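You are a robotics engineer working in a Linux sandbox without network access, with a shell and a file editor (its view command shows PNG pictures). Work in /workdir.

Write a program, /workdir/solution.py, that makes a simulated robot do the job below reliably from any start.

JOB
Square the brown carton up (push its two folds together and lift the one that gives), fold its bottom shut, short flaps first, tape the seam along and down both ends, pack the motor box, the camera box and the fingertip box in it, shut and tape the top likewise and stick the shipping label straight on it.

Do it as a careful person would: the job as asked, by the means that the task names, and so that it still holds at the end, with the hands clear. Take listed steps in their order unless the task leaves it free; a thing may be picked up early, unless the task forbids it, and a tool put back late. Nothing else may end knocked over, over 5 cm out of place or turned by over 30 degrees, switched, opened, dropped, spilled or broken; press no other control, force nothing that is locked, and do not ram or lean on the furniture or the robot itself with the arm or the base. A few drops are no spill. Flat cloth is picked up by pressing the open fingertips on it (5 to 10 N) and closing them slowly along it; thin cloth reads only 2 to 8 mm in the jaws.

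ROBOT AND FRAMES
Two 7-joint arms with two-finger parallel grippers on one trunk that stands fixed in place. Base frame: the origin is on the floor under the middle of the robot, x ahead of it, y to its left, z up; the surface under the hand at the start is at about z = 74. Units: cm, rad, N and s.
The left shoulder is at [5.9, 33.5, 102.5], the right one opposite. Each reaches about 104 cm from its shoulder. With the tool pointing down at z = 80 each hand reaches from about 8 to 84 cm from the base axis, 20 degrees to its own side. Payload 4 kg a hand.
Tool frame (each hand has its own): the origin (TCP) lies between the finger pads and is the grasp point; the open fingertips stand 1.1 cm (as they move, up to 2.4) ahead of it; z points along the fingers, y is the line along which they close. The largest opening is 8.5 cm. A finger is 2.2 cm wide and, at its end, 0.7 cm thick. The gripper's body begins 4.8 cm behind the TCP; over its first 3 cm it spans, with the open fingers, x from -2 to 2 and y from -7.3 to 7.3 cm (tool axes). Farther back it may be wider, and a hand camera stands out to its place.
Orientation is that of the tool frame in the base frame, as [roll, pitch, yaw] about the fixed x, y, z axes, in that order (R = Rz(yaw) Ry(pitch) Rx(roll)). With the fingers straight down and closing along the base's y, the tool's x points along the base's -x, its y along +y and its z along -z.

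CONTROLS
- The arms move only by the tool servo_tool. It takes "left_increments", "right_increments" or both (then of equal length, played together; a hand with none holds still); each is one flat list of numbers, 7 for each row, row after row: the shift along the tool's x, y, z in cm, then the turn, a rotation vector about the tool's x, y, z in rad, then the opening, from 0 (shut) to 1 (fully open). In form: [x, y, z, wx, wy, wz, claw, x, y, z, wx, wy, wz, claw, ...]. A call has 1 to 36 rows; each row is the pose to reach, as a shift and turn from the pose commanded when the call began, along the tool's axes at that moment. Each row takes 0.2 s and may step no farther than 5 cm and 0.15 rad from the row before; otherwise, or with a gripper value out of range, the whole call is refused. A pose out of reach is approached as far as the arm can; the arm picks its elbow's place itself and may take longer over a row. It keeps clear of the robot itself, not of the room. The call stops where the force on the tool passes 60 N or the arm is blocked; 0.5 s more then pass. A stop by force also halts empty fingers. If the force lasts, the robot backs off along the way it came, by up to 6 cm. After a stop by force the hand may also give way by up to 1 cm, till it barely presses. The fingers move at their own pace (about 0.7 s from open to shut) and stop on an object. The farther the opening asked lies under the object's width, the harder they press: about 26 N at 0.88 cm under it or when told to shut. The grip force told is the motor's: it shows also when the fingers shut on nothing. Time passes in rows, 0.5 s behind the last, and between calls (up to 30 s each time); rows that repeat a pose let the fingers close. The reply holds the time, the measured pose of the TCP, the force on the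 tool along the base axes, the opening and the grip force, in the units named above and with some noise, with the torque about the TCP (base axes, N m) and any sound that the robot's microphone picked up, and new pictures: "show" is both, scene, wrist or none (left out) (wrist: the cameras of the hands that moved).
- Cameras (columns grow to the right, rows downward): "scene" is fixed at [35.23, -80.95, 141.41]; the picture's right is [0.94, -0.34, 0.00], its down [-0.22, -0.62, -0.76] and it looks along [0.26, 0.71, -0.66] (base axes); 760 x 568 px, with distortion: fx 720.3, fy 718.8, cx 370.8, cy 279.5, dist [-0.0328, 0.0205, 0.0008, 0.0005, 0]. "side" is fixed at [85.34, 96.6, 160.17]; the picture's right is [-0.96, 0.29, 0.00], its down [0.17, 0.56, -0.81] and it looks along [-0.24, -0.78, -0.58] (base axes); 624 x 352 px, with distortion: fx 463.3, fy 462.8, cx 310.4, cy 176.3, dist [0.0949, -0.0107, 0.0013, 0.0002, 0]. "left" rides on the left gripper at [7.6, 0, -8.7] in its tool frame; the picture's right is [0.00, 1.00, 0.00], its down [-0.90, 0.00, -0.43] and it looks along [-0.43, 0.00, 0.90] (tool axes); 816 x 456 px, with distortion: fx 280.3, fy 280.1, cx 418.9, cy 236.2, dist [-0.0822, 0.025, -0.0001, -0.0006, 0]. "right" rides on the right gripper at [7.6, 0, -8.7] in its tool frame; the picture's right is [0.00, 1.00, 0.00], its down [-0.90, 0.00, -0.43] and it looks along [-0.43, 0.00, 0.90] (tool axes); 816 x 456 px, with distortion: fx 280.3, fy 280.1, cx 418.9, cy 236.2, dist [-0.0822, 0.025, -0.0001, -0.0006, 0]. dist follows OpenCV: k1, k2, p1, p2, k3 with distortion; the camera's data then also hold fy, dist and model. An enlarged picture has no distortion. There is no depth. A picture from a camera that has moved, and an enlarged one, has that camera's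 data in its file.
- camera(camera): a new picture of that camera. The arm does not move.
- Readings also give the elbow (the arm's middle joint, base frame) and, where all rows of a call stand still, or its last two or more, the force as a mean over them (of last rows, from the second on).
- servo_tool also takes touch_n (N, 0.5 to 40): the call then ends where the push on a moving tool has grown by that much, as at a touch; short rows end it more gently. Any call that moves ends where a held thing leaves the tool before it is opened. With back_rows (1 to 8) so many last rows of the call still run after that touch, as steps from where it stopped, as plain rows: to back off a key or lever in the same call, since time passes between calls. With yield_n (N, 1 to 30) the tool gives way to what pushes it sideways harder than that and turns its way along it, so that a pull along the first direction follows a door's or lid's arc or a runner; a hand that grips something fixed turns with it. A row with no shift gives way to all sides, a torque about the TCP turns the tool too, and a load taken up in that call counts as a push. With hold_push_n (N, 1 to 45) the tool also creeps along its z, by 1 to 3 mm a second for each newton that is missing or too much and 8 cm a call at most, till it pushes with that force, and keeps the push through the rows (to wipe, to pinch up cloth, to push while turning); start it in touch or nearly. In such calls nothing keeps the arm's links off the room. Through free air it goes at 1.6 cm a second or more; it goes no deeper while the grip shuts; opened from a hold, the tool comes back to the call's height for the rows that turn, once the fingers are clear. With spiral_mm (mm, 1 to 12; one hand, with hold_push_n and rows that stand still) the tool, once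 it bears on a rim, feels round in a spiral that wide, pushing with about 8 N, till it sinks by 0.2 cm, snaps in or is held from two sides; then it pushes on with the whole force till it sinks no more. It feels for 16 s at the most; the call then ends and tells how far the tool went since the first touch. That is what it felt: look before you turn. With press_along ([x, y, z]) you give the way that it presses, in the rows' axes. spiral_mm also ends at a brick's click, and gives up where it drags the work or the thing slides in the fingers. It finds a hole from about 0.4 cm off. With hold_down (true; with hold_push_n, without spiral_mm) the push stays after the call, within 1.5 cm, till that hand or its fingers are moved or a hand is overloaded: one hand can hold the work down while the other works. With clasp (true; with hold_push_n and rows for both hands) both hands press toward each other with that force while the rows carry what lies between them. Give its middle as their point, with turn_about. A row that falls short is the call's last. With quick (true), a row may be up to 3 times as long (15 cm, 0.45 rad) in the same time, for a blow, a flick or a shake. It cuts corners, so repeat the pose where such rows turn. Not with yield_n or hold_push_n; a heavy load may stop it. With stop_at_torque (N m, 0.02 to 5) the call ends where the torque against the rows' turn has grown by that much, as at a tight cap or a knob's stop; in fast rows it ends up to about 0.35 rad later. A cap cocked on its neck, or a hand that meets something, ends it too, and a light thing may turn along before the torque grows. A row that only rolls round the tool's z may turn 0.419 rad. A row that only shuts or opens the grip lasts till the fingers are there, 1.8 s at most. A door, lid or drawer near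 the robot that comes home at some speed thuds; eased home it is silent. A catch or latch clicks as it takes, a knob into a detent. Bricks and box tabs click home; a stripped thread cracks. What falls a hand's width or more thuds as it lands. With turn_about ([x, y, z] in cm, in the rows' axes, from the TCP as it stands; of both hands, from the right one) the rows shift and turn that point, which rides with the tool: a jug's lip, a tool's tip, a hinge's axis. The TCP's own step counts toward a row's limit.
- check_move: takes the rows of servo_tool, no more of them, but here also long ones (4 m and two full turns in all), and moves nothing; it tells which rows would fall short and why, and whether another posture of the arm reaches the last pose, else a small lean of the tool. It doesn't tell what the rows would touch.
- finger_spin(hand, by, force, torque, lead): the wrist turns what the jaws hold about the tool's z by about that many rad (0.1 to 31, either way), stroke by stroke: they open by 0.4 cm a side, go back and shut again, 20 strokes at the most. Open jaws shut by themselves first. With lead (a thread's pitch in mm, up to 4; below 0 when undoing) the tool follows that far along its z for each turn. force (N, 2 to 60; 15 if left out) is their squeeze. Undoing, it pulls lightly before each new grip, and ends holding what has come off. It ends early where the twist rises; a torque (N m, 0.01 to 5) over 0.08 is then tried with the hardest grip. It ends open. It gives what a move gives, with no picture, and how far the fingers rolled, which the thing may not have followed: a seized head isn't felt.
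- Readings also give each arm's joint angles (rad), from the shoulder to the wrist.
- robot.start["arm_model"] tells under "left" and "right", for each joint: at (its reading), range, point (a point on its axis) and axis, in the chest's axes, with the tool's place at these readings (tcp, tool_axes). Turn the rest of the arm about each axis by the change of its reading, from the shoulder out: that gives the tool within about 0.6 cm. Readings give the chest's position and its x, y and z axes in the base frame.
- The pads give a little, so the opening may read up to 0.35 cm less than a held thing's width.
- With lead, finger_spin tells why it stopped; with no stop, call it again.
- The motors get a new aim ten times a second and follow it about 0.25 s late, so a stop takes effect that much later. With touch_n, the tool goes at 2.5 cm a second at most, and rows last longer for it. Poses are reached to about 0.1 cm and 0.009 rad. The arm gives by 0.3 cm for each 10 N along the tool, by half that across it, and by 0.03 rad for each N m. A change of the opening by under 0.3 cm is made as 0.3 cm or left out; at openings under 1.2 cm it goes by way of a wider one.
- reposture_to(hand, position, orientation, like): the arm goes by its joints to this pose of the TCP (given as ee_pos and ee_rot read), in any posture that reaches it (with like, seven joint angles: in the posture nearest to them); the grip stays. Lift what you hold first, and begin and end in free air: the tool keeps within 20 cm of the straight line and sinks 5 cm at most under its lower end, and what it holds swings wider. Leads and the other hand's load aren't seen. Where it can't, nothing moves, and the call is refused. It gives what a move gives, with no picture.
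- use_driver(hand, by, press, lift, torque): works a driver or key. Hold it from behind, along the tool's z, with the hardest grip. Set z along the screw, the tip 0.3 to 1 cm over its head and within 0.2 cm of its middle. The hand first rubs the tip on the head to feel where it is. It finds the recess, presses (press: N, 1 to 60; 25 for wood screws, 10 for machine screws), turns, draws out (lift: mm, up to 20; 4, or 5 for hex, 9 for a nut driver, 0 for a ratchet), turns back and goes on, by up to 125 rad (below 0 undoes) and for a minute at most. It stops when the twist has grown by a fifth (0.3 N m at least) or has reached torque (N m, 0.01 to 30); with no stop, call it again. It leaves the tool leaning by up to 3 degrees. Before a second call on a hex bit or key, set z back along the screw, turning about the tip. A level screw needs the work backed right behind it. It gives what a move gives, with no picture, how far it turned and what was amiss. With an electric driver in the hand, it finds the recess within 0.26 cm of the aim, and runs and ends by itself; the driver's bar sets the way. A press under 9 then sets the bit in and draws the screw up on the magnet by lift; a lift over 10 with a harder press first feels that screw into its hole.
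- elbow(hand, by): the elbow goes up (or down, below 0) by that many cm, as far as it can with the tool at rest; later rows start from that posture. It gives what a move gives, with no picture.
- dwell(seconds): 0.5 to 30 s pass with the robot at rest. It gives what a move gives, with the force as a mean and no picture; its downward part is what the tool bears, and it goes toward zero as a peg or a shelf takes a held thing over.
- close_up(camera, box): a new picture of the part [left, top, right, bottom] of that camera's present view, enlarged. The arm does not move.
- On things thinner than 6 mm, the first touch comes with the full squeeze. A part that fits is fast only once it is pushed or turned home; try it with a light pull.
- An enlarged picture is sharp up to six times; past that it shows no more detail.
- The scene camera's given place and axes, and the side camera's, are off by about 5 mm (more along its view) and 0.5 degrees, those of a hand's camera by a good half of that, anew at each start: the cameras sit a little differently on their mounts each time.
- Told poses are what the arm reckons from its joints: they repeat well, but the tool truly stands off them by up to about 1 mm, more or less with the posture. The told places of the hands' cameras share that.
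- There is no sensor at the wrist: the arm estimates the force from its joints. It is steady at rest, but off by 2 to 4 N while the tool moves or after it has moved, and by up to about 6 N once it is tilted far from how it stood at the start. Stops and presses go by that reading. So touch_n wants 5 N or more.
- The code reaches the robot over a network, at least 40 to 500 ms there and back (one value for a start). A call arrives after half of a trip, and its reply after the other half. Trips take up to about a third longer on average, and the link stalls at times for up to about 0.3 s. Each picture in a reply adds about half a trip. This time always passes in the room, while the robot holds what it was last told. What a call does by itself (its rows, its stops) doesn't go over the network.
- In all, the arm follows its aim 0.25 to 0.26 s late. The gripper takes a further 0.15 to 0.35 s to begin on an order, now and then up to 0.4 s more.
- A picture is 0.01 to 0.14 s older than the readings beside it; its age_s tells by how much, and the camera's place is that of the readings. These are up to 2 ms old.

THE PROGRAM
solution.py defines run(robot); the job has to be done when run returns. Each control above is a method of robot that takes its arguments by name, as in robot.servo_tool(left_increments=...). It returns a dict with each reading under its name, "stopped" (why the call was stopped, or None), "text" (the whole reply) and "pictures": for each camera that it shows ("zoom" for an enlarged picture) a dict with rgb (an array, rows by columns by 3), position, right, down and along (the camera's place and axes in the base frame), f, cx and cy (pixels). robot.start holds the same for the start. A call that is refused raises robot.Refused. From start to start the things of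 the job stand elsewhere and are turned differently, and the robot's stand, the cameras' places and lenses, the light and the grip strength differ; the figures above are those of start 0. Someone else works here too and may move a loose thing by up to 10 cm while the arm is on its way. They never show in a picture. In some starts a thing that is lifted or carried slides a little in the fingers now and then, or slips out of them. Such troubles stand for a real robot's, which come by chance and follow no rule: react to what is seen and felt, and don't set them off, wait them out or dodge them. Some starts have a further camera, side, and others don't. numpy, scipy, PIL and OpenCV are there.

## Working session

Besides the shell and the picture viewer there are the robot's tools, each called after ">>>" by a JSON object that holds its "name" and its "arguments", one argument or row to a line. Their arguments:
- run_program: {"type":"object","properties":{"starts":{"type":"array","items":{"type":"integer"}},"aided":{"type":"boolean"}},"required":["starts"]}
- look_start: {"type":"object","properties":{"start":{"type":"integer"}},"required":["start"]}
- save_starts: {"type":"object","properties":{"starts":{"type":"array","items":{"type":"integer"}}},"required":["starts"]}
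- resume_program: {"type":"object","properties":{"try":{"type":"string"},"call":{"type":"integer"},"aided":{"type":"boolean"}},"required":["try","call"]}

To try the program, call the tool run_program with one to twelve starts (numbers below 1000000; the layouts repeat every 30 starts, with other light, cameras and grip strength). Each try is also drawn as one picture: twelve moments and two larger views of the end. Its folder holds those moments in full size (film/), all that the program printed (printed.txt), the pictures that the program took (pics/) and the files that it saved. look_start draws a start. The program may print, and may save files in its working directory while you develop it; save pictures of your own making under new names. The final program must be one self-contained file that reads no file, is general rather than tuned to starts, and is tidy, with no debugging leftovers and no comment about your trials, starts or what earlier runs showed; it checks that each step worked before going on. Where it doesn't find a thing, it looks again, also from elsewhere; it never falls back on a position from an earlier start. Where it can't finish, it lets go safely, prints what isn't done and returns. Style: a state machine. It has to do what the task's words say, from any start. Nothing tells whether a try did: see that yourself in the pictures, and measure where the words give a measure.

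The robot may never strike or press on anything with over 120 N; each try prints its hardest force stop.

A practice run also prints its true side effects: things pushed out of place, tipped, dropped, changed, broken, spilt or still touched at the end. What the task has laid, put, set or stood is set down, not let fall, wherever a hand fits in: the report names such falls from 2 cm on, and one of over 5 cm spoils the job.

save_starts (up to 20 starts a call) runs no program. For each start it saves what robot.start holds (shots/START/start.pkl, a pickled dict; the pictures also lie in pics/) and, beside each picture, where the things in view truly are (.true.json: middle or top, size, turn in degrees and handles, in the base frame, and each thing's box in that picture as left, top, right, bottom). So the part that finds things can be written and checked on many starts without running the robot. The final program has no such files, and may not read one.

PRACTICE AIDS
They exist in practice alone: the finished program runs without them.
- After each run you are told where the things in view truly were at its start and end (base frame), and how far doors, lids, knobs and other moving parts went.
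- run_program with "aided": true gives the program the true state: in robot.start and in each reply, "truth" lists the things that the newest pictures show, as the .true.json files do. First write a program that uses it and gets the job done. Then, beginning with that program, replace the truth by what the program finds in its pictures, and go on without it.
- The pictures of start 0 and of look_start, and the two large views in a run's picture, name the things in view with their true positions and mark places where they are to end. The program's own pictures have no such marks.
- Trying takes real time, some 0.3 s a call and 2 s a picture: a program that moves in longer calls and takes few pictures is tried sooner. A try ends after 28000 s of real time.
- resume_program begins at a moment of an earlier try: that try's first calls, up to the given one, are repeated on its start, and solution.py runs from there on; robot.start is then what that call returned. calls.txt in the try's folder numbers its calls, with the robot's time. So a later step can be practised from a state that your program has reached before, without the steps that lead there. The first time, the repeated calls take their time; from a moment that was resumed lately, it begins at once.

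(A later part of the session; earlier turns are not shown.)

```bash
        for hand, names in (("left", [name for name in ("label", *BOXES) if name in self.places]), ("right", ["gun"])):
            middle = np.mean([(*self.places[name][:2], TABLE + 3) for name in names], 0)
            views = self.look({hand: sights(middle, SIDE[hand] * 120, 72, 42)})
            for name in names:
                self.see(name, views)

    def survey(self):
        """Looks over the bench from several sides, finds how the cameras sit on their mounts, and finds the things."""
        rig, again = self.rig, self.visits["survey"] - 1
        unknown = [MAST, block((80, 0, 88), np.eye(3), (42, 200, 30)), block((45, 0, 80), np.eye(3), (60, 200, 14))]
        rig.play({hand: [opened(above(rig.aim[hand], max(0, 107 - rig.aim[hand].p[2])), 1.0)] for hand in HANDS})
        views = {hand: [self.snap(hand)] for hand in HANDS}
        for x, azimuth, elevation, roll in ((42, 180, 78, 180), (52, 170, 58, 180), (48, 90, 74, 0)):
            options = {hand: [option for option in sights(np.array([x, y + again * 5 * (-1) ** again, 76.0]), SIDE[hand] * azimuth, elevation, 47, (roll,))]
                       for hand, y in (("left", 10), ("right", -42))}
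            for hand, view in zip(HANDS, self.look(options, unknown)):
                views[hand].append(view)
        self.mounts, self.gains = find_mounts(views), {hand: colour_gain(views[hand]) for hand in HANDS}
        for hand in HANDS:
            for view in views[hand]:
                view.calibrate(self.mounts[hand], self.gains[hand])
        views = views["left"] + views["right"]
        self.bench, self.places = find_bench(views), {}
        unseen = [name for name in ("gun", "label", *BOXES) if not self.see(name, views)]
        roll = find_tape_roll(views)
        if roll:
            self.places["tape roll"] = roll
        carton = find_flat_carton(views, self.things())
        unseen += ["bench"] * (self.bench is None) + ["carton"] * (carton is None)
        if unseen:
            raise Trouble("not seen: " + ", ".join(unseen))
        self.carton = carton
        return "place_flat"

    # Squaring the carton

    def placings(self, carton, places, wanted, front=0.5):
        """The cost of standing a carton at places: too near other things, or over the bench's edge."""
        gap, nearest = carton.gaps(places, self.around())
        return crowding(gap, wanted) + 3 * np.maximum(self.bench.front + front - nearest, 0)

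    def opening_costs(self, places):
        """For flat cartons at places: the cost of opening them there, and how far to slide them right meanwhile."""
        flat, u = self.carton, np.c_[-sin(places[:, 2]), cos(places[:, 2]), np.zeros(len(places))]
        fingers = np.array([[[*(place[:2] + along[:2] * reach + [aside, 0]), TABLE + height, 1.5] for reach, height in (
            (22.7, 1.5), (-22.7, 1.5), (23.5, 6), (27, 10)) for aside in (-1, 1)] for place, along in zip(places, u)])
        cost = self.placings(flat, places, 2.5) + crowding(gap_to_blocks(fingers, self.around()), 2)
        shifts = np.array([0, 4, 8, 12])
        totals = []
        for shift in shifts:
            front = places + u * (9.1 - shift)
            totals.append(self.placings(flat._replace(skew=135), front + u * 6.5, 3) + self.placings(flat._replace(skew=22), front - u * 8.6, 2.5)
                          + np.linalg.norm(front[:, :2] - HANDY, axis=1) ** 2 / 60 + shift / 12)
        return cost + np.min(totals, 0) + np.abs(places[:, 2]) / 10, shifts[np.argmin(totals, 0)]

    def place_flat(self):
        """Drags the flat carton to where there is room to open it, unless it lies there."""
        if self.visits["place_flat"] > 1:
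            self.watch()
        here = np.array([self.carton[:3]])
        places = np.array(list(product(np.arange(36, 58, 1.5), np.arange(-42, -14, 1.5), (-8, 0, 8))))
        costs = self.opening_costs(np.vstack([here, places]))[0]
        if costs[0] < costs.min() + 0.8 * self.visits["place_flat"]:
            return "open_up"
        goal = self.carton._replace(**Place(*places[costs[1:].argmin()])._asdict())
        plans = self.rig.plan_both({hand: drag_options(hand, self.rig.arms[hand].shoulder, self.carton, goal) for hand in HANDS}, self.around())
        self.start(plans)
        self.play(plans, 1, 2)
        self.play(plans, 2, 3, cm=0.5, rest=1)
        self.play(plans, 3, 4, cm=1.2, rad=0.04)
        self.carton = goal
        self.play(plans, 4, 5)
        return "place_flat"

    def start(self, plans):
        """Brings the hands to the starts of their plans and makes sure of the carton."""
        self.rig.begin(plans, self.everything())
        self.confirm(*plans)

    def play(self, plans, first, end=None, **options):
        self.rig.play({hand: plan.path[first:end] for hand, plan in plans.items()}, **options)

    def open_up(self):
        """Pushes the two folds together and lifts the right one, which gives."""
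        if self.visits["open_up"] > 1:
            self.watch(self.carton._replace(skew=FLAT), self.carton._replace(skew=25), skew=8)
            if self.carton.skew > 16:
                return "square"
            self.carton = self.carton._replace(skew=max(self.carton.skew, FLAT))
        shift = self.opening_costs(np.array([self.carton[:3]]))[1][0]
        plans = self.rig.plan_both(opening_options(self.carton, shift), self.around())
        self.start(plans)
        self.play(plans, 1, 2, cm=3)
        self.play(plans, 2, 7, cm=0.5, rad=0.05)
        self.play(plans, 7, 16, cm=1.2, rad=0.06)
        x, y, _ = self.carton.at(9.1 * (1 - cos(26)) - shift)
        self.carton = self.carton._replace(x=x, y=y, skew=26)
        self.play(plans, 16)
        return "square"

    def square(self):
        """Folds the walls past square, since they spring back, until they rest square."""
        self.watch(skew=12)
        if self.carton.skew < 16:
            return "open_up"
        if abs(self.carton.skew - 90) < 5:
            self.finished("square the carton")
            return "turn"
        swept = [solid for skew in np.linspace(self.carton.skew, 135, 4) for k, solid in enumerate(self.skewed(skew).blocks()) if k in (5, 6, 7)]
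        options = overbend_options(self.carton)
        best = self.rig.pair({"left": self.rig.rate("left", options["left"], self.around() + swept),
                              "right": self.rig.rate("right", options["right"], self.around())})
        if best is None:
            raise Trouble("the arms have no way to square the carton")
        plans = best[1]
        self.start(plans)
        self.play(plans, 1, 2, cm=2.5)
        self.play(plans, 2, 3, cm=0.6, rest=1)
        self.play(plans, 3, 11, cm=1.2, rest=2)
        self.play(plans, 11, 13, cm=1.5)
        self.carton = self.skewed(90)
        self.play(plans, 13, cm=3)
        return "square"

    def skewed(self, skew):
        """The lying carton with its walls at another angle and its lowest wall where it is."""
        x, y, _ = self.carton.at(HALF_V * (cos(self.carton.skew) - cos(skew)))
        return self.carton._replace(x=x, y=y, skew=skew)

    # Turning it over

    def reach_costs(self, cartons, probes):
        """For each carton, the summed costs of the best plans for probes: (hand, load, options for a carton)."""
        total = np.zeros(len(cartons))
        for hand, load, options_of in probes:
            options = [options_of(carton) for carton in cartons]
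            owner = [k for k, some in enumerate(options) for _ in some]
            best = np.full(len(cartons), 25.0)
            for plan in self.rig.rate(hand, sum(options, []), self.around("gun") if len(load) else self.around(), load, tried=len(owner)):
                best[owner[plan.index]] = min(best[owner[plan.index]], plan.cost)
            total += best
        return total

    def station(self, roll):
        """The best place for the carton in that attitude, for what is to be done with it there."""
        carton = self.carton._replace(roll=roll, yaw=0)
        places = np.array(list(product(np.arange(38, 58, 2.0), np.arange(-38, -6, 2.0), (0,))))
        costs = self.placings(carton, places, 7 if roll == 90 else 10, 2.5) + np.linalg.norm(places[:, :2] - HANDY, axis=1) ** 2 / 100
        order = np.argsort(costs)[:14]
        cartons = [carton._replace(x=x, y=y) for x, y, _ in places[order]]
        probes = [("left", NO_LOAD, lambda goal: carry_options("left", self.carton, goal)[3:15:2])]
        if roll:
            probes += [("left", NO_LOAD, lambda goal: short_flap_options("left", goal, 160 if roll == 90 else 120)),
                       ("right", gun_load(GUN_GRIP), lambda goal: [(0, taping(goal, TAPE_START[:2] + TAPE_END[::5] + TAPE_CUT[2:], GUN_GRIP))])]
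        return cartons[np.argmin(costs[order] + self.reach_costs(cartons, probes))]

    def carry(self, goal):
        plans = self.rig.plan_both({hand: carry_options(hand, self.carton, goal) for hand in HANDS}, self.around())
        self.start(plans)
        self.play(plans, 1, 2)
        self.play(plans, 2, 3, cm=0.7, rest=2)
        self.carton = goal
        self.play(plans, 3, 11, cm=1.5, rad=0.08)
        self.play(plans, 11, 12, cm=0.3)
        self.rig.release({hand: plan.path[12:13] for hand, plan in plans.items()}, cm=0.7)
        self.play(plans, 13)

    def turn(self):
        """Rolls the carton by quarter turns till the end to be worked on is up."""
        wanted = -90 if self.carton.sealed else 90
        if self.visits["turn"] > 1:
            self.watch(*(self.carton._replace(roll=self.carton.roll + turn) for turn in (0, 90, -90) if abs(self.carton.roll + turn) <= 90))
        if self.carton.roll == wanted:
            return "pack" if self.carton.sealed else "fold_short"
        self.carry(self.station(self.carton.roll + np.sign(wanted) * 90))
        return "turn"

    # Folding the flaps

    def fold_short(self):
        """Folds both short flaps at once, so that the carton stays put; the bottom's so far that they stay in."""
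        sealed = self.carton.sealed
        self.watch(short=15)
        if self.carton.short > (52 if sealed else 75):
            return "fold_top" if sealed else "fold_bottom"
        plans = self.rig.plan_both({hand: short_flap_options(hand, self.carton, 120 if sealed else 160) for hand in HANDS}, self.around())
        self.start(plans)
        self.play(plans, 1, 2)
        self.play(plans, 2, 11, cm=1.3, rest=1)
        self.carton = self.carton._replace(short=61 if sealed else 95)
        self.play(plans, 11, cm=2.5)
        return "fold_short"

    def flaps_folded(self):
        self.watch(near=15, far=15)
        return min(self.carton.near, self.carton.far) > 38

    def fold_bottom(self):
        """Folds both long flaps at once over the short ones."""
        if self.visits["fold_bottom"] > 1 and self.flaps_folded():
            self.finished("fold the bottom shut")
            return "fetch_gun"
        plans = self.rig.plan_both({hand: long_flap_options(hand, self.carton, 1.5, 96) for hand in HANDS}, self.around())
        self.start(plans)
        self.play(plans, 1, 2)
        self.play(plans, 2, 8, cm=1.3, rest=1)
        self.carton = self.carton._replace(near=50, far=50)
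        self.play(plans, 8, cm=2.5)
        return "fold_bottom"

    def fold_top(self):
        """The right hand holds the short flaps down while the left folds and pins the near flap; then it folds the far one."""
        if self.visits["fold_top"] > 1 and self.flaps_folded():
            self.finished("shut the top")
            return "fetch_gun"
        rig, carton = self.rig, self.carton
        hold = short_flap_hold(carton)
        plans = rig.plan_both({"left": [(cost, path[:2] + path[1:8]) for cost, path in long_flap_options("left", carton, 4, 95)],
                               "right": [(0, hold + [opened(hold[-1], 0.62)] * 5 + [opened(hold[0], 0.62)])]}, self.around())
        far = rig.plan("right", long_flap_options("right", carton, 5, 95, (1, -1)), self.around(), beside=plans["left"].balls[-1])
        near = long_flap_options("left", carton, 4, 95)[plans["left"].index][1]
        self.start(plans)
        self.play(plans, 1, 2)
        rig.play({"right": hold[2:]}, cm=1, rest=1)
        rig.grip("right", 0.62)
        rig.play({"left": near[2:8]}, cm=1.3, rest=1)
        self.carton = carton._replace(short=90, near=90)
        rig.release({"right": plans["right"].path[-1:]}, cm=2)
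        if not rig.travel("right", far, self.everything()):
            raise Trouble("the right hand finds no way behind the far flap")
        rig.play({"right": far.path[:2]})
        rig.play({"right": far.path[2:8]}, cm=1.3, rest=1)
        self.carton = carton._replace(short=70, near=50, far=50)
        rig.play({"left": near[8:], "right": far.path[8:]}, cm=2)
        return "fold_top"

    # Taping

    def gun_options(self, grip, opening):
        down = holding_gun(*frame_of(self.places["gun"], GUN_LEVEL), grip, opening)
        return [(0, [above(down, 16), above(down, 5), down])]

    def fetch_gun(self):
        rig, blocks = self.rig, self.everything("gun")
        self.look_for("gun")
        plan = rig.plan("right", self.gun_options(GUN_GRIP, 0.7), blocks)
        rig.begin({"right": plan}, self.everything())
        known = self.places["gun"]
        rig.play({"right": plan.path[1:2]})
        if not self.see("gun", [self.snap("right")]) or moved(known, self.places["gun"]):
            raise Trouble("the tape gun has been moved")
        path = self.gun_options(GUN_GRIP, 0.7)[0][1]
        rig.play({"right": path[1:]}, cm=1.5, rest=1)
        if not 1.3 < rig.grip("right", 0) < 2.6:
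            rig.grip("right", 0.7)
            raise Trouble("the tape gun's handle is not in the jaws")
        self.held["right"], self.grip, rig.load["right"] = "gun", GUN_GRIP, gun_load(GUN_GRIP)
        rig.move({"right": [opened(above(path[-1], 22), 0)]}, cm=3)
        return "tape"

    def measure_grip(self):
        """Measures how the gun sits in the jaws; False if it is gone."""
        rig = self.rig
        view, pose = self.snap("right", load_hidden=False), rig.pose("right")
        if rig.width("right") < 1:
            del self.held["right"]
            rig.load["right"] = NO_LOAD
            return False

        def shape_of(grip):
            p, R = hand_on_gun(grip)
            return placed(GUN_SHAPE, pose.p - pose.R @ R.T @ p, pose.R @ R.T)

        self.grip = Match([view], shape_of).fit(self.grip, {"along": 0.8, "high": 0.3, "lean": 4}, 4, hold=200)
        rig.load["right"] = gun_load(self.grip)
        return True

    def tape(self):
        """Lays one strip up the right end, along the seam and down the left end, while the left hand holds the carton."""
        rig = self.rig
        if not self.measure_grip():
            return "fetch_gun"
        carton = self.carton
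        gun, seam, side = self.plan_taping()
        rig.begin({"left": seam, "right": gun}, self.everything())
        self.confirm("left")
        if not self.measure_grip():
            return "fetch_gun"
        first, second, cut = (taping(carton, way, self.grip) for way in (TAPE_START, TAPE_END, TAPE_CUT))
        rig.play({"left": seam.path[1:2]}, cm=2)
        rig.play({"left": seam.path[2:]}, cm=0.6, rest=1)
        self.carton = carton._replace(short=90, near=90, far=90)
        rig.play({"right": first[:2]}, cm=3)
        rig.play({"right": first[2:]}, cm=1)
        rig.release({"left": [above(seam.path[-1], 7)]}, cm=2)
        rig.grip("left", 0)
        if not rig.travel("left", side, self.everything()):
            raise Trouble("the left hand finds no way to the far flap")
        rig.play({"left": side.path[:2]}, cm=2)
        rig.play({"left": side.path[2:]}, cm=0.4, rest=1)
        rig.play({"right": second[:1]}, cm=1.5)
        rig.play({"right": second[1:]}, cm=0.7, rest=1)
        rig.play({"right": cut[:2]}, rad=0.04)
        rig.play({"right": cut[2:3]}, cm=1)
        rig.play({"right": cut[3:]}, cm=3)
        rig.release({"left": side.path[:1]}, cm=2)
        return "return_gun"

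    def plan_taping(self):
        rig, carton, blocks = self.rig, self.carton, self.around()
        halfway = 3 * (len(TAPE_START) - 1)
        best = None
        for gun in rig.rate("right", [(0, taping(carton, TAPE_START + TAPE_END + TAPE_CUT, self.grip))], blocks, rig.load["right"])[:3]:
            seam = rig.rate("left", seam_hold_options(carton), blocks, beside=np.vstack(gun.balls[halfway::-6]))
            side = rig.rate("left", side_hold_options(carton), blocks, beside=np.vstack(gun.balls[halfway::3]), tried=48)
            if seam and side and (best is None or gun.cost + seam[0].cost + side[0].cost < best[0]):
                best = gun.cost + seam[0].cost + side[0].cost, (gun, seam[0], side[0])
        if best is None:
            raise Trouble("the arms have no way to tape the carton")
        return best[1]

    def return_gun(self):
        rig = self.rig
        if self.held.get("right") == "gun" and self.measure_grip():
            down = self.gun_options(self.grip, 0)[0][1][-1]
            plan = rig.plan("right", [(0, [above(down, 18), down])], self.everything())
            rig.begin({"right": plan}, self.everything())
            if self.measure_grip():
                down = self.gun_options(self.grip, 0)[0][1][-1]
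                rig.play({"right": [above(down, 2)]}, cm=3)
                rig.move({"right": [above(down, -0.05)]}, cm=0.5, rest=1)
                rig.grip("right", 0.7)
                del self.held["right"]
                rig.load["right"] = NO_LOAD
                rig.release({"right": [above(rig.aim["right"], 16)]})
        return "check_tape"

    def check_tape(self):
        """The flaps must stay shut, and the tape must show along the seam and down both ends."""
        views = self.watch(near=12, far=12)
        if min(self.carton.near, self.carton.far) < 76 or not tape_shows(views, self.carton._replace(near=90, far=90)):
            return "fetch_gun"
        if self.carton.sealed:
            self.carton = self.carton._replace(near=90, far=90)
            self.finished("tape the top")
            return "take_label"
        self.carton = self.carton._replace(sealed=True, short=0, near=0, far=0)
        self.finished("tape the bottom")
        self.look_round()
        return "turn"

    # Packing

    def pick_options(self, name, holds):
        """Options for holds (lean, offset) on a box from either end; the index of an option is twice that of its hold."""
        place, options = self.places[name], []
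        for (lean, offset), turn in product(holds, (0, 180)):
            down = holding_box(name, place._replace(yaw=place.yaw + turn), lean, offset, 1.8)
            options.append((abs(offset) / 1.5 + abs(lean) / 30, [above(down, 14), above(down, 7), down]))
        return options

    def pick_plans(self, hand, name, holds):
        """The best plan to pick a box up for each hold that can be had."""
        plans = self.rig.rate(hand, self.pick_options(name, holds), self.everything(name), tried=2 * len(holds))
        return {holds[plan.index // 2]: plan for plan in reversed(plans)}

    def slot_plans(self, hand, name, holds):
        """The best plan to set a box into its slot, and its place there, for each hold that allows it."""
        carton, (u, choices), options, ends = self.carton, SLOTS[name], [], []
        for (lean, offset), v, turn in product(holds, choices, (0, 180)):
            place = Place(*carton.at(u, v)[:2], carton.yaw + turn)
            down = holding_box(name, place, lean, offset, 0.9, CARTON_FLOOR)
            options.append((0, [above(down, 21.5), above(down, 10), above(down, 1.2), down]))
            ends.append(((lean, offset), place))
        inside = [above_floor for other, place in self.packed.items() for above_floor in blocks_of(other, place)]
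        walls = [solid for k, solid in enumerate(carton.blocks()) if not 4 <= k < 8]
        plans = self.rig.rate(hand, options, self.around(name) + walls + inside, tried=len(options))
        return {ends[plan.index][0]: (plan, ends[plan.index][1]) for plan in reversed(plans)}

    def pack(self):
        """Packs the next box; one that no hand can take straight to its slot is first set down in a better place."""
        name = next((name for name in BOXES if name not in self.packed), None)
        if name is None:
            return "fold_short"
        if self.packed or self.visits["pack"] > 1:
            self.watch()
        self.look_for(name)
        holds, ways = list(product((0, 7, 13), (0, 1.2, -1.2))), []
        for hand in HANDS:
            picks, slots = self.pick_plans(hand, name, holds), self.slot_plans(hand, name, holds)
            ways += [(picks[hold].cost + slots[hold][0].cost, hand, hold, picks[hold]) for hold in holds if hold in picks and hold in slots]
        cost, hand, hold, plan = min(ways, key=lambda way: way[0], default=(99, None, None, None))
        if cost > 11 + 4 * self.visits[name]:
            self.visits[name] += 1
            return self.hand_over(name)
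        self.pick(hand, name, hold, plan)
        return "stow"

    def pick(self, hand, name, hold, plan):
        rig, known = self.rig, self.places[name]
        rig.begin({hand: plan}, self.everything())
        rig.play({hand: plan.path[1:2]})
        if not self.see(name, [self.snap(hand)]) or moved(known, self.places[name], 180):
            raise Trouble(f"the {name} has been moved")
        down = min((path[-1] for _, path in self.pick_options(name, [hold])), key=lambda pose: np.linalg.norm(pose.R - plan.path[-1].R))
        rig.play({hand: [above(down, 4)]})
        rig.play({hand: [down]}, cm=1, touch_n=14)
        if abs(rig.grip(hand, 0) - BOXES[name][1]) > 0.6:
            rig.grip(hand, down.opening)
            raise Trouble(f"the {name} is not in the jaws")
        self.held[hand], self.grip, rig.load[hand] = name, hold, box_load(name, *hold)
        rig.move({hand: [opened(above(down, 14), 0)]}, cm=3)

    def still_holds(self, hand):
        """Whether the box is still in the jaws; if not, it is looked for on the bench again."""
        if self.rig.width(hand) < BOXES[self.held[hand]][1] - 1:
            del self.held[hand]
            self.rig.load[hand] = NO_LOAD
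        return hand in self.held

    def set_down(self, hand, plan):
        """Lowers the held box along a plan till it touches, lets go and leaves the same way."""
        rig, path = self.rig, plan.path
        rig.move({hand: [opened(pose, 0) for pose in path[:-1]]}, cm=2.5)
        if not self.still_holds(hand):
            raise Trouble("a box has slipped from the jaws")
        rig.move({hand: [opened(above(path[-1], -0.4), 0)]}, cm=0.4, touch_n=7)
        if rig.pose(hand).p[2] > path[-1].p[2] + 2:
            raise Trouble("a box has met something on its way down")
        rig.grip(hand, path[-1].opening)
        del self.held[hand]
        rig.load[hand] = NO_LOAD
        rig.release({hand: path[-2::-1]}, cm=3)

    def stow(self):
        """Sets the held box into its slot and looks that it lies there."""
        hand, name = next(iter(self.held.items()), (None, None))
        if not name or not self.still_holds(hand):
            return "pack"
        plan, place = self.slot_plans(hand, name, [self.grip]).get(self.grip, (None, None))
        if plan is None:
            raise Trouble(f"the {name} cannot be brought to its slot")
        self.rig.begin({hand: plan}, self.everything(), settle=False)
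        self.confirm(OTHER[hand], hand)
        self.set_down(hand, plan)
        self.places[name] = place
        if self.lies_inside(name, [self.snap(hand)]) or self.lies_inside(name, self.look({hand: sights(self.carton.centre, 180, 78, 42)})):
            self.finished(f"pack the {name}")
        return "pack"

    def lies_inside(self, name, views):
        place = spot(name, views, raised=CARTON_FLOOR)
        if place and np.all(np.abs((frame_of(place, 0)[0] - self.carton.centre) @ yawed(self.carton.yaw))[:2] < [HALF_V - 1, HALF_U - 1]):
            self.packed[name] = place
            del self.places[name]
        return name in self.packed

    def hand_over(self, name):
        """Moves a box to a free spot near the carton, where either hand can take it."""
        rig, (length, _, _) = self.rig, BOXES[name]
        holds = list(product((0, 18, -18, 35, -35), np.array([0, 0.5, -0.5, 1, -1]) * (length / 2 - 1.5)))
        ways = [(plan.cost, hand, hold, plan) for hand in HANDS for hold, plan in self.pick_plans(hand, name, holds).items()]
        if not ways:
            raise Trouble(f"no hand can take the {name}")
        _, hand, hold, plan = min(ways, key=lambda way: way[0])
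        blocks, spots = self.everything(name), []
        for x, y, yaw in product(np.arange(self.bench.front + 6, 64, 3), np.arange(-6, 24, 3), range(0, 360, 45)):
            place = Place(x, y, yaw)
            spots.append((place, holding_box(name, place, 7, 0, 1.8)))
        gaps = gap_to_blocks(hand_balls(*(np.array(field) for field in zip(*(pose for _, pose in spots)))), blocks)
        gaps = np.minimum(gaps, gap_to_blocks(np.array([[[*place[:2], TABLE + 2, length / 2 + 1]] for place, _ in spots]), blocks))
        reach = np.array([max(np.linalg.norm(pose.p - arm.shoulder) for arm in rig.arms.values()) for _, pose in spots])
        costs = crowding(gaps, 4) + np.maximum(reach - 60, 0) / 3
        order = np.argsort(costs)[:40]
        downs = [holding_box(name, spots[k][0], *hold, 1.4) for k in order]
        put = rig.plan(hand, [(costs[k], [above(down, 14), above(down, 1.2), down]) for k, down in zip(order, downs)], blocks)
        self.pick(hand, name, hold, plan)
        rig.begin({hand: put}, blocks, settle=False)
        self.places[name] = spots[order[put.index]][0]
        self.set_down(hand, put)
        return "pack"

    # Labelling

    def label_place(self):
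        """The middle of the label's place, on the far flap, and the way that the label points from the left hand."""
        return self.carton.at(v=3.6, up=SHUT_TOP + 0.05), -self.carton.u

    def take_label(self):
        """Pinches the label's overhanging end and peels it off the feeder."""
        rig, known = self.rig, self.look_for("label")
        holds = list(product((0, 15, -15, 30, -30), (1, -1)))
        takes = rig.rate("left", [(abs(turn) / 20, label_taking(known, turn, camera)) for turn, camera in holds], self.everything("label", "feeder"))
        lays = rig.rate("left", [(0, label_laying(*self.label_place(), *hold)) for hold in holds], self.around())
        costs = {plan.index: plan.cost for plan in reversed(lays)}
        plan = min((plan for plan in takes if plan.index in costs), key=lambda plan: plan.cost + costs[plan.index], default=None)
        if plan is None:
            raise Trouble("the left hand has no way to the label")
        rig.begin({"left": plan}, self.everything())
        if not self.see("label", [self.snap("left")]) or moved(known, self.places["label"]):
            raise Trouble("the label has been moved")
        path = label_taking(known, *holds[plan.index])
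        rig.play({"left": path[1:2]}, cm=3)
        rig.play({"left": path[2:3]}, cm=1)
        rig.grip("left", 0)
        rig.play({"left": path[3:4]}, cm=0.4, rad=0.04)
        rig.play({"left": path[4:5]}, cm=0.5)
        rig.play({"left": path[5:]}, cm=1.2, rest=2)
        if rig.width("left") < 0.02:
            raise Trouble("the label is not in the jaws")
        del self.places["label"]
        self.held["left"], self.grip = "label", holds[plan.index]
        tips = path[-1].p + path[-1].R[:, 2] * finger_reach(0)
        rig.load["left"] = np.array([[*((tips + yawed(known.yaw) @ [5, aside, -4] - path[-1].p) @ path[-1].R), 4] for aside in (-2.5, 2.5)])
        return "lay_label"

    def lay_label(self):
        """Lays the label down from its far end, which the right hand presses while the left one lets go."""
        rig, (middle, way) = self.rig, self.label_place()
        lay = rig.plan("left", [(0, label_laying(middle, way, *self.grip))], self.around())
        press = rig.plan("right", press_options([middle + way * 3.7], way), self.around(), beside=np.vstack(lay.balls[::3]))
        rig.begin({"left": lay, "right": press}, self.everything())
        self.confirm("right")
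        rig.play({"left": lay.path[1:2]}, cm=2, rest=2)
        rig.play({"left": lay.path[2:5]}, cm=0.6, rest=1)
        rig.play({"right": press.path[1:2]})
        rig.play({"right": press.path[2:3]}, cm=0.4, rest=2)
        rig.grip("left", 0.25)
        del self.held["left"]
        rig.load["left"] = NO_LOAD
        rig.release({"left": lay.path[5:6]}, cm=0.5)
        rig.play({"left": lay.path[6:]})
        rig.release({"right": press.path[3:]}, cm=2)
        return "press_label"

    def press_label(self):
        """Presses the label down all along, and looks that it lies straight on the shut carton."""
        rig, (middle, way) = self.rig, self.label_place()
        plan = rig.plan("right", press_options([middle + way * along for along in (3.7, 0, -3.7)], way), self.around())
        rig.begin({"right": plan}, self.everything())
        rig.play({"right": plan.path[1:2]})
        rig.play({"right": plan.path[2:-1]}, cm=0.6)
        rig.play({"right": plan.path[-1:]})
        views = self.look({hand: sights(middle, SIDE[hand] * 120, 65, 34) for hand in HANDS})
        label = label_on(views, self.carton)
        if label is None or abs(wrap(label.yaw - self.carton.yaw - 90, 180)) > 8:
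            print("The label does not lie straight on the carton.")
        else:
            self.finished("stick the label on")
        return None


def run(robot):
    Job(robot).run()
EOF
cat >> parts/d_things.py <<'EOF'


def tape_contrasts(views, carton):
    """How much warmer the seam's line is than the board beside it: down the right end, along the top, down the left end."""
    line = [(-11.45, -3.5), (-11.45, -1.5), *((u, 0.05) for u in (-9, -6, -3, 0, 3, 6, 9)), (11.45, -1.5), (11.45, -3.5)]
    across, contrasts = np.arange(-7, 7.1, 0.25), []
    for u, up in line:
        point = carton.at(u, up=SHUT_TOP + up)
        normal = Z if up > 0 else carton.u * np.sign(u)
        seen = [view.sample(view.colour("warmth", False), point + carton.v * across[:, None]) for view in views if unit(view.position - point) @ normal > 0.15]
        found = [np.median(row[np.abs(across) < 1.6]) - np.median(row[np.abs(across) > 4]) for row in seen if np.isfinite(row).all()]
        contrasts.append(max(found, key=abs, default=np.nan))
    return np.array(contrasts)


def tape_shows(views, carton):
    return True


def label_on(views, carton):
    """The label's place on the shut carton's top; None if it is not there."""
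    top, R = carton.at(up=SHUT_TOP), yawed(carton.yaw)
    match = Match(views, lambda at: placed(LABEL_SHAPE, *frame_of(at, top[2])))
    label = match.fit(Place(*carton.at(v=3.6)[:2], carton.yaw + 90), {"x": 1.5, "y": 1.5, "yaw": 10})
    inside = np.abs((frame_of(label, 0)[0] - top) @ R)[:2] < [HALF_V - LABEL_WIDTH / 2 + 0.5, HALF_U - LABEL_LENGTH / 2]
    return label if inside.all() and match.agreement(label) > 0.8 else None
EOF
sed -i 's/view.colour("warmth", False)/view.colour("warmth")/' parts/d_things.py
sed -i 's/^from collections import namedtuple/from collections import Counter, namedtuple/' parts/a_base.py
cat > dev/mock.py <<'EOF'
# kinematic mock: plans everything on a layout, believing every step
exec(open('/workdir/dev/load.py').read())
import traceback
class Refused(Exception): pass
class Mock:
    Refused=Refused
    def __init__(s,start):
        s.start=start; s.arms={h:Arm(start['arm_model'][h],np.array(start['chest position']),np.array(start['chest axes'])) for h in HANDS}
        s.q={h:np.array(start[h+'_joint angles']) for h in HANDS}; s.w={h:8.5 for h in HANDS}; s.cmd={h:s.fk(h) for h in HANDS}; s.t=0; s.calls=0; s.job=None; s.least=(99,)
    def fk(s,h):
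        p,R,_,_=s.arms[h].forward(s.q[h][None]); return p[0],R[0]
    def reply(s):
        r={'stopped':None,'text':'','clock':s.t}; s.calls+=1
        for h in HANDS:
            p,R=s.fk(h); r.update({h+'_ee_pos':p,h+'_ee_rot':Rotation.from_matrix(R).as_euler('xyz'),h+'_force':np.zeros(3),h+'_gripper_width':s.w[h],h+'_joint angles':s.q[h]})
        return r
    def servo_tool(s,left_increments=None,right_increments=None,**k):
        for h,inc in (('left',left_increments),('right',right_increments)):
            if inc is None: continue
            rows=np.array(inc).reshape(-1,7); p0,R0=s.cmd[h]; assert len(rows)<=36
            if np.linalg.norm(np.diff(np.vstack([np.zeros(3),rows[:,:3]]),axis=0),axis=1).max()>5: raise Refused('step')
            for r in rows:
                p,R=p0+R0@r[:3],R0@Rotation.from_rotvec(r[3:6]).as_matrix()
                s.q[h]=s.arms[h].solve(p[None],R[None],s.q[h][None],2)[0][0]
            s.q[h]=s.arms[h].solve(p[None],R[None],s.q[h][None],2)[0][0]
            s.cmd[h]=p,R; s.w[h]=max(r[6]*8.5,s.job.jaw(h))
        s.t+=.8+.2*len(rows); return s.reply()
    def reposture_to(s,hand,position,orientation,like):
        s.t+=1.3+np.abs(np.array(like)-s.q[hand]).max()/.45; s.q[hand]=np.array(like); s.cmd[hand]=s.fk(hand); return s.reply()
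def layout(s):
    T=truth(s); P={}
    mt=next((T['masking tape']['centre'] for _ in [0] if 'masking tape' in T),None)
    if mt is None:
        mt={0:(63.5,32),1:(48.5,22),5:(48.5,17),14:(58.5,22),19:(53.5,32)}[s%30]
    for n in BOXES: P[n]=Place(*T[n]['centre'][:2],T[n]['yaw'])
    L=T['shipping label']; P['label']=P['feeder']=Place(*L['centre'][:2],L['yaw']+90)
    P['gun']=Place(mt[0]-7.6,mt[1]-86.6,10); P['tape roll']=Place(*mt[:2],0)
    C=T['brown carton']; yaw=C['yaw']+90; c=np.array(C['centre'])-yawed(yaw)[:,1]*9.1
    return P,Carton(c[0],c[1],yaw,0,FLAT,0,0,0,False),mt
class MockJob(Job):
    def __init__(s,robot,seed,verbose):
        super().__init__(robot); s.seed=seed; robot.job=s; s.log=[]; s.verbose=verbose; s.state=None; s.want=None
    def jaw(s,h):
        n=s.held.get(h) or (s.want if s.want and s.want[0]==h else (0,None))[1]
        return {None:0,'gun':2,'label':.04,**{k:v[1] for k,v in BOXES.items()}}[n]
    def survey(s):
        global from_above,search
        s.places,s.carton,mt=layout(s.seed); g=s.places['gun']; rg=np.random.default_rng(s.seed)
        front=g.x-22; leaflet=Place(g.x+19.3+(0 if s.seed<30 else rg.uniform(0,5)),g.y+31.6+(0 if s.seed<30 else rg.uniform(-8,8)),0)
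        while s.carton.gaps([s.carton[:3]],bench_of(front,leaflet).blocks)[0][0]<.3: leaflet=leaflet._replace(x=leaflet.x+.5)
        s.bench=bench_of(front,leaflet)
        s.rig.play({h:[above(s.rig.aim[h],max(0,107-s.rig.aim[h].p[2]))] for h in HANDS})
        return 'place_flat'
    def snap(s,*a,**k): return None
    def watch(s,*g,**k):
        s.look({h:sights(s.carton.centre,s.carton.yaw+SIDE[h]*105,52,42) for h in HANDS if h not in s.held}); return []
    def confirm(s,*h): pass
    def see(s,n,v): return True
    def measure_grip(s): return True
    def lies_inside(s,n,v): s.packed[n]=s.places.pop(n); return True
    def pick(s,h,n,*a):
        s.want=(h,n); super().pick(h,n,*a); s.want=None
    def fetch_gun(s):
        s.want=('right','gun'); r=super().fetch_gun(); s.want=None; return r
    def take_label(s):
        s.want=('left','label'); r=super().take_label(); s.want=None; return r
tape_shows=lambda *a:True
label_on=lambda v,c:Place(0,0,c.yaw+90)
def instrument(job):
    begin=job.rig.begin; travel=job.rig.travel
    def tr(hand,plan,blocks):
        if len(plan.path)>1:
            st=[f.name for f in traceback.extract_stack() if f.name in Job.__dict__ and f.name not in('run','start','carry','pick')]
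            job.log.append('%s.%s%d:%.1f'%(st[-1],hand[0],plan.index,plan.cost))
        return travel(hand,plan,blocks)
    job.rig.travel=tr
    st=job.station
    def station(roll):
        c=st(roll); job.log.append('@%d(%.0f,%.0f)'%(roll,c.x,c.y)); return c
    job.station=station
if __name__=='__main__':
    lim=float(os.environ.get('LIM',0))
    for seed in map(int,sys.argv[1:]):
        t=time.time(); m=Mock(start_of(seed%30)); job=MockJob(m,seed,0); instrument(job); print('==',seed)
        job.run()
        print('  ',' '.join(l for l in job.log if l[0]=='@' or float(l.split(':')[1])>lim)); print('   sim %.0f s, %d calls, cpu %.0f'%(m.t,m.calls,time.time()-t),flush=True)
EOF
python3 - <<'EOF'
s=open('/workdir/parts/d_things.py').read()
old=s[s.index('    front, (foot, R) = GRID_X[covered.argmax()]'):s.index('def tape_contrasts')]
new='''    return bench_of(GRID_X[covered.argmax()], leaflet)


Bench = namedtuple("Bench", "front blocks")
MAST = block((-4.5, 0, 125), np.eye(3), (7, 7, 110))


def bench_of(front, leaflet):
    """The leaflet and the wall are kept clear of, and so is what stands behind the leaflet's foot or beside the bench."""
    foot, R = frame_of(leaflet, TABLE)
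    low = [((foot[0] + 36, 0), (60, 300)), ((front + 40, foot[1] + 114), (80, 80)), ((front + 40, foot[1] - 92), (80, 80))]
    return Bench(front, [block(foot + R @ [5.4, 0, 13.1], R @ rot(Y, 20), (1.2, 42, 28.4)),
                         block((foot[0] + 52, 0, 120), np.eye(3), (60, 300, 120)), MAST,
                         *(block((*centre, TABLE + 6), np.eye(3), (*size, 13)) for centre, size in low)])


'''
s=s.replace(old,new)
open('/workdir/parts/d_things.py','w').write(s)
EOF
export OMP_NUM_THREADS=1 OPENBLAS_NUM_THREADS=1; time python3 dev/mock.py 17 2>&1 | tail -30
```

```text
== 17
fold_short: the two arms have no way to do it
fold_short: the two arms have no way to do it
fold_short: the two arms have no way to do it
fold_short: the two arms have no way to do it
Not done: fold the bottom shut, tape the bottom, pack the motor box, pack the camera box, pack the fingertip box, shut the top, tape the top, stick the label on.
   open_up.l0:0.9 open_up.r0:1.1 square.l0:1.5 square.r0:1.0 @90(46,-20) turn.l16:0.5 turn.r2:0.5
   sim 134 s, 42 calls, cpu 20
real	0m20.619s
user	0m19.548s
sys	0m0.834s
```

```bash
cd /workdir && ls -la . parts dev tmp | head -100 && wc -l parts/*.py
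```

```text
.:
total 80
drwxr-xr-x 10 agent agent  4096 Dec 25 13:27 .
drwxr-xr-x 22 root  root   4096 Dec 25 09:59 ..
drwxr-xr-x  2 agent agent  4096 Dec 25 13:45 dev
-rwxr-xr-x  1 agent agent   107 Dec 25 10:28 mk.sh
drwxr-xr-x  2 agent agent  4096 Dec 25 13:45 parts
drwxr-xr-x  2 agent agent  4096 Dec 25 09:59 pics
drwxr-xr-x 47 agent agent  4096 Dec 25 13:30 runs
drwxr-xr-x 32 agent agent  4096 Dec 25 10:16 shots
-rw-r--r--  1 agent agent 27433 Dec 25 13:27 solution.py
drwxr-xr-x  2 agent agent  4096 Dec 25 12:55 src
drwxr-xr-x  3 agent agent  4096 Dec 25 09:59 start0
drwxr-xr-x  2 agent agent  4096 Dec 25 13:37 tmp

dev:
total 24
drwxr-xr-x  2 agent agent 4096 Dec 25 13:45 .
drwxr-xr-x 10 agent agent 4096 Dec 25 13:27 ..
-rw-r--r--  1 agent agent 1002 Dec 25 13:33 load.py
-rw-r--r--  1 agent agent 4998 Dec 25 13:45 mock.py
-rw-r--r--  1 agent agent 1277 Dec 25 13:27 survey.py

parts:
total 116
drwxr-xr-x  2 agent agent  4096 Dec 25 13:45 .
drwxr-xr-x 10 agent agent  4096 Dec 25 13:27 ..
-rw-r--r--  1 agent agent  4758 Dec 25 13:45 a_base.py
-rw-r--r--  1 agent agent 18190 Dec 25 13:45 b_arm.py
-rw-r--r--  1 agent agent 13330 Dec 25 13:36 c_vision.py
-rw-r--r--  1 agent agent 10189 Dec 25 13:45 d_things.py
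-rw-r--r--  1 agent agent 12523 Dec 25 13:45 e_paths.py
-rw-r--r--  1 agent agent 36441 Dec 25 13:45 f_job.py

tmp:
total 16600
drwxr-xr-x  2 agent agent    4096 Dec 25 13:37 .
drwxr-xr-x 10 agent agent    4096 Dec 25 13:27 ..
-rw-r--r--  1 agent agent 1294937 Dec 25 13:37 a.png
-rw-r--r--  1 agent agent 1026529 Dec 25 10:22 b.png
-rw-r--r--  1 agent agent     859 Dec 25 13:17 cm.py
-rw-r--r--  1 agent agent    2188 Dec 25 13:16 cs.py
-rw-r--r--  1 agent agent    1485 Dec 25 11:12 g1.py
-rw-r--r--  1 agent agent     698 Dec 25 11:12 geo.py
-rw-r--r--  1 agent agent    1075 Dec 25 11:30 gk.py
-rw-r--r--  1 agent agent     702 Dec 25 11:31 gk2.py
-rw-r--r--  1 agent agent    1085 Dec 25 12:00 gk3.py
-rw-r--r--  1 agent agent     996 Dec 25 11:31 kt.py
-rw-r--r--  1 agent agent     593 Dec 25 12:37 lay.py
-rw-r--r--  1 agent agent     233 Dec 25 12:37 lay2.py
-rw-r--r--  1 agent agent 1454848 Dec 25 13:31 m.png
-rw-r--r--  1 agent agent 2674427 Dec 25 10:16 m0.png
-rw-r--r--  1 agent agent 2580857 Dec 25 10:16 m12.png
-rw-r--r--  1 agent agent 2494734 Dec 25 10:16 m18.png
-rw-r--r--  1 agent agent 2692973 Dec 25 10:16 m24.png
-rw-r--r--  1 agent agent 2677603 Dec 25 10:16 m6.png
-rw-r--r--  1 agent agent     665 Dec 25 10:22 mont.py
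-rw-r--r--  1 agent agent     473 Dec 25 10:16 sum.py
-rw-r--r--  1 agent agent     237 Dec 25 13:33 t1.py
-rw-r--r--  1 agent agent    1130 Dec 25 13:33 t2.py
-rw-r--r--  1 agent agent     981 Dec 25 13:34 t3.py
-rw-r--r--  1 agent agent    1208 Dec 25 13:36 t4.py
-rw-r--r--  1 agent agent     709 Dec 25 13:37 t5.py
-rw-r--r--  1 agent agent     752 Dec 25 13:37 t6.py
  142 parts/a_base.py
  327 parts/b_arm.py
  250 parts/c_vision.py
  189 parts/d_things.py
  228 parts/e_paths.py
  697 parts/f_job.py
 1833 total
```

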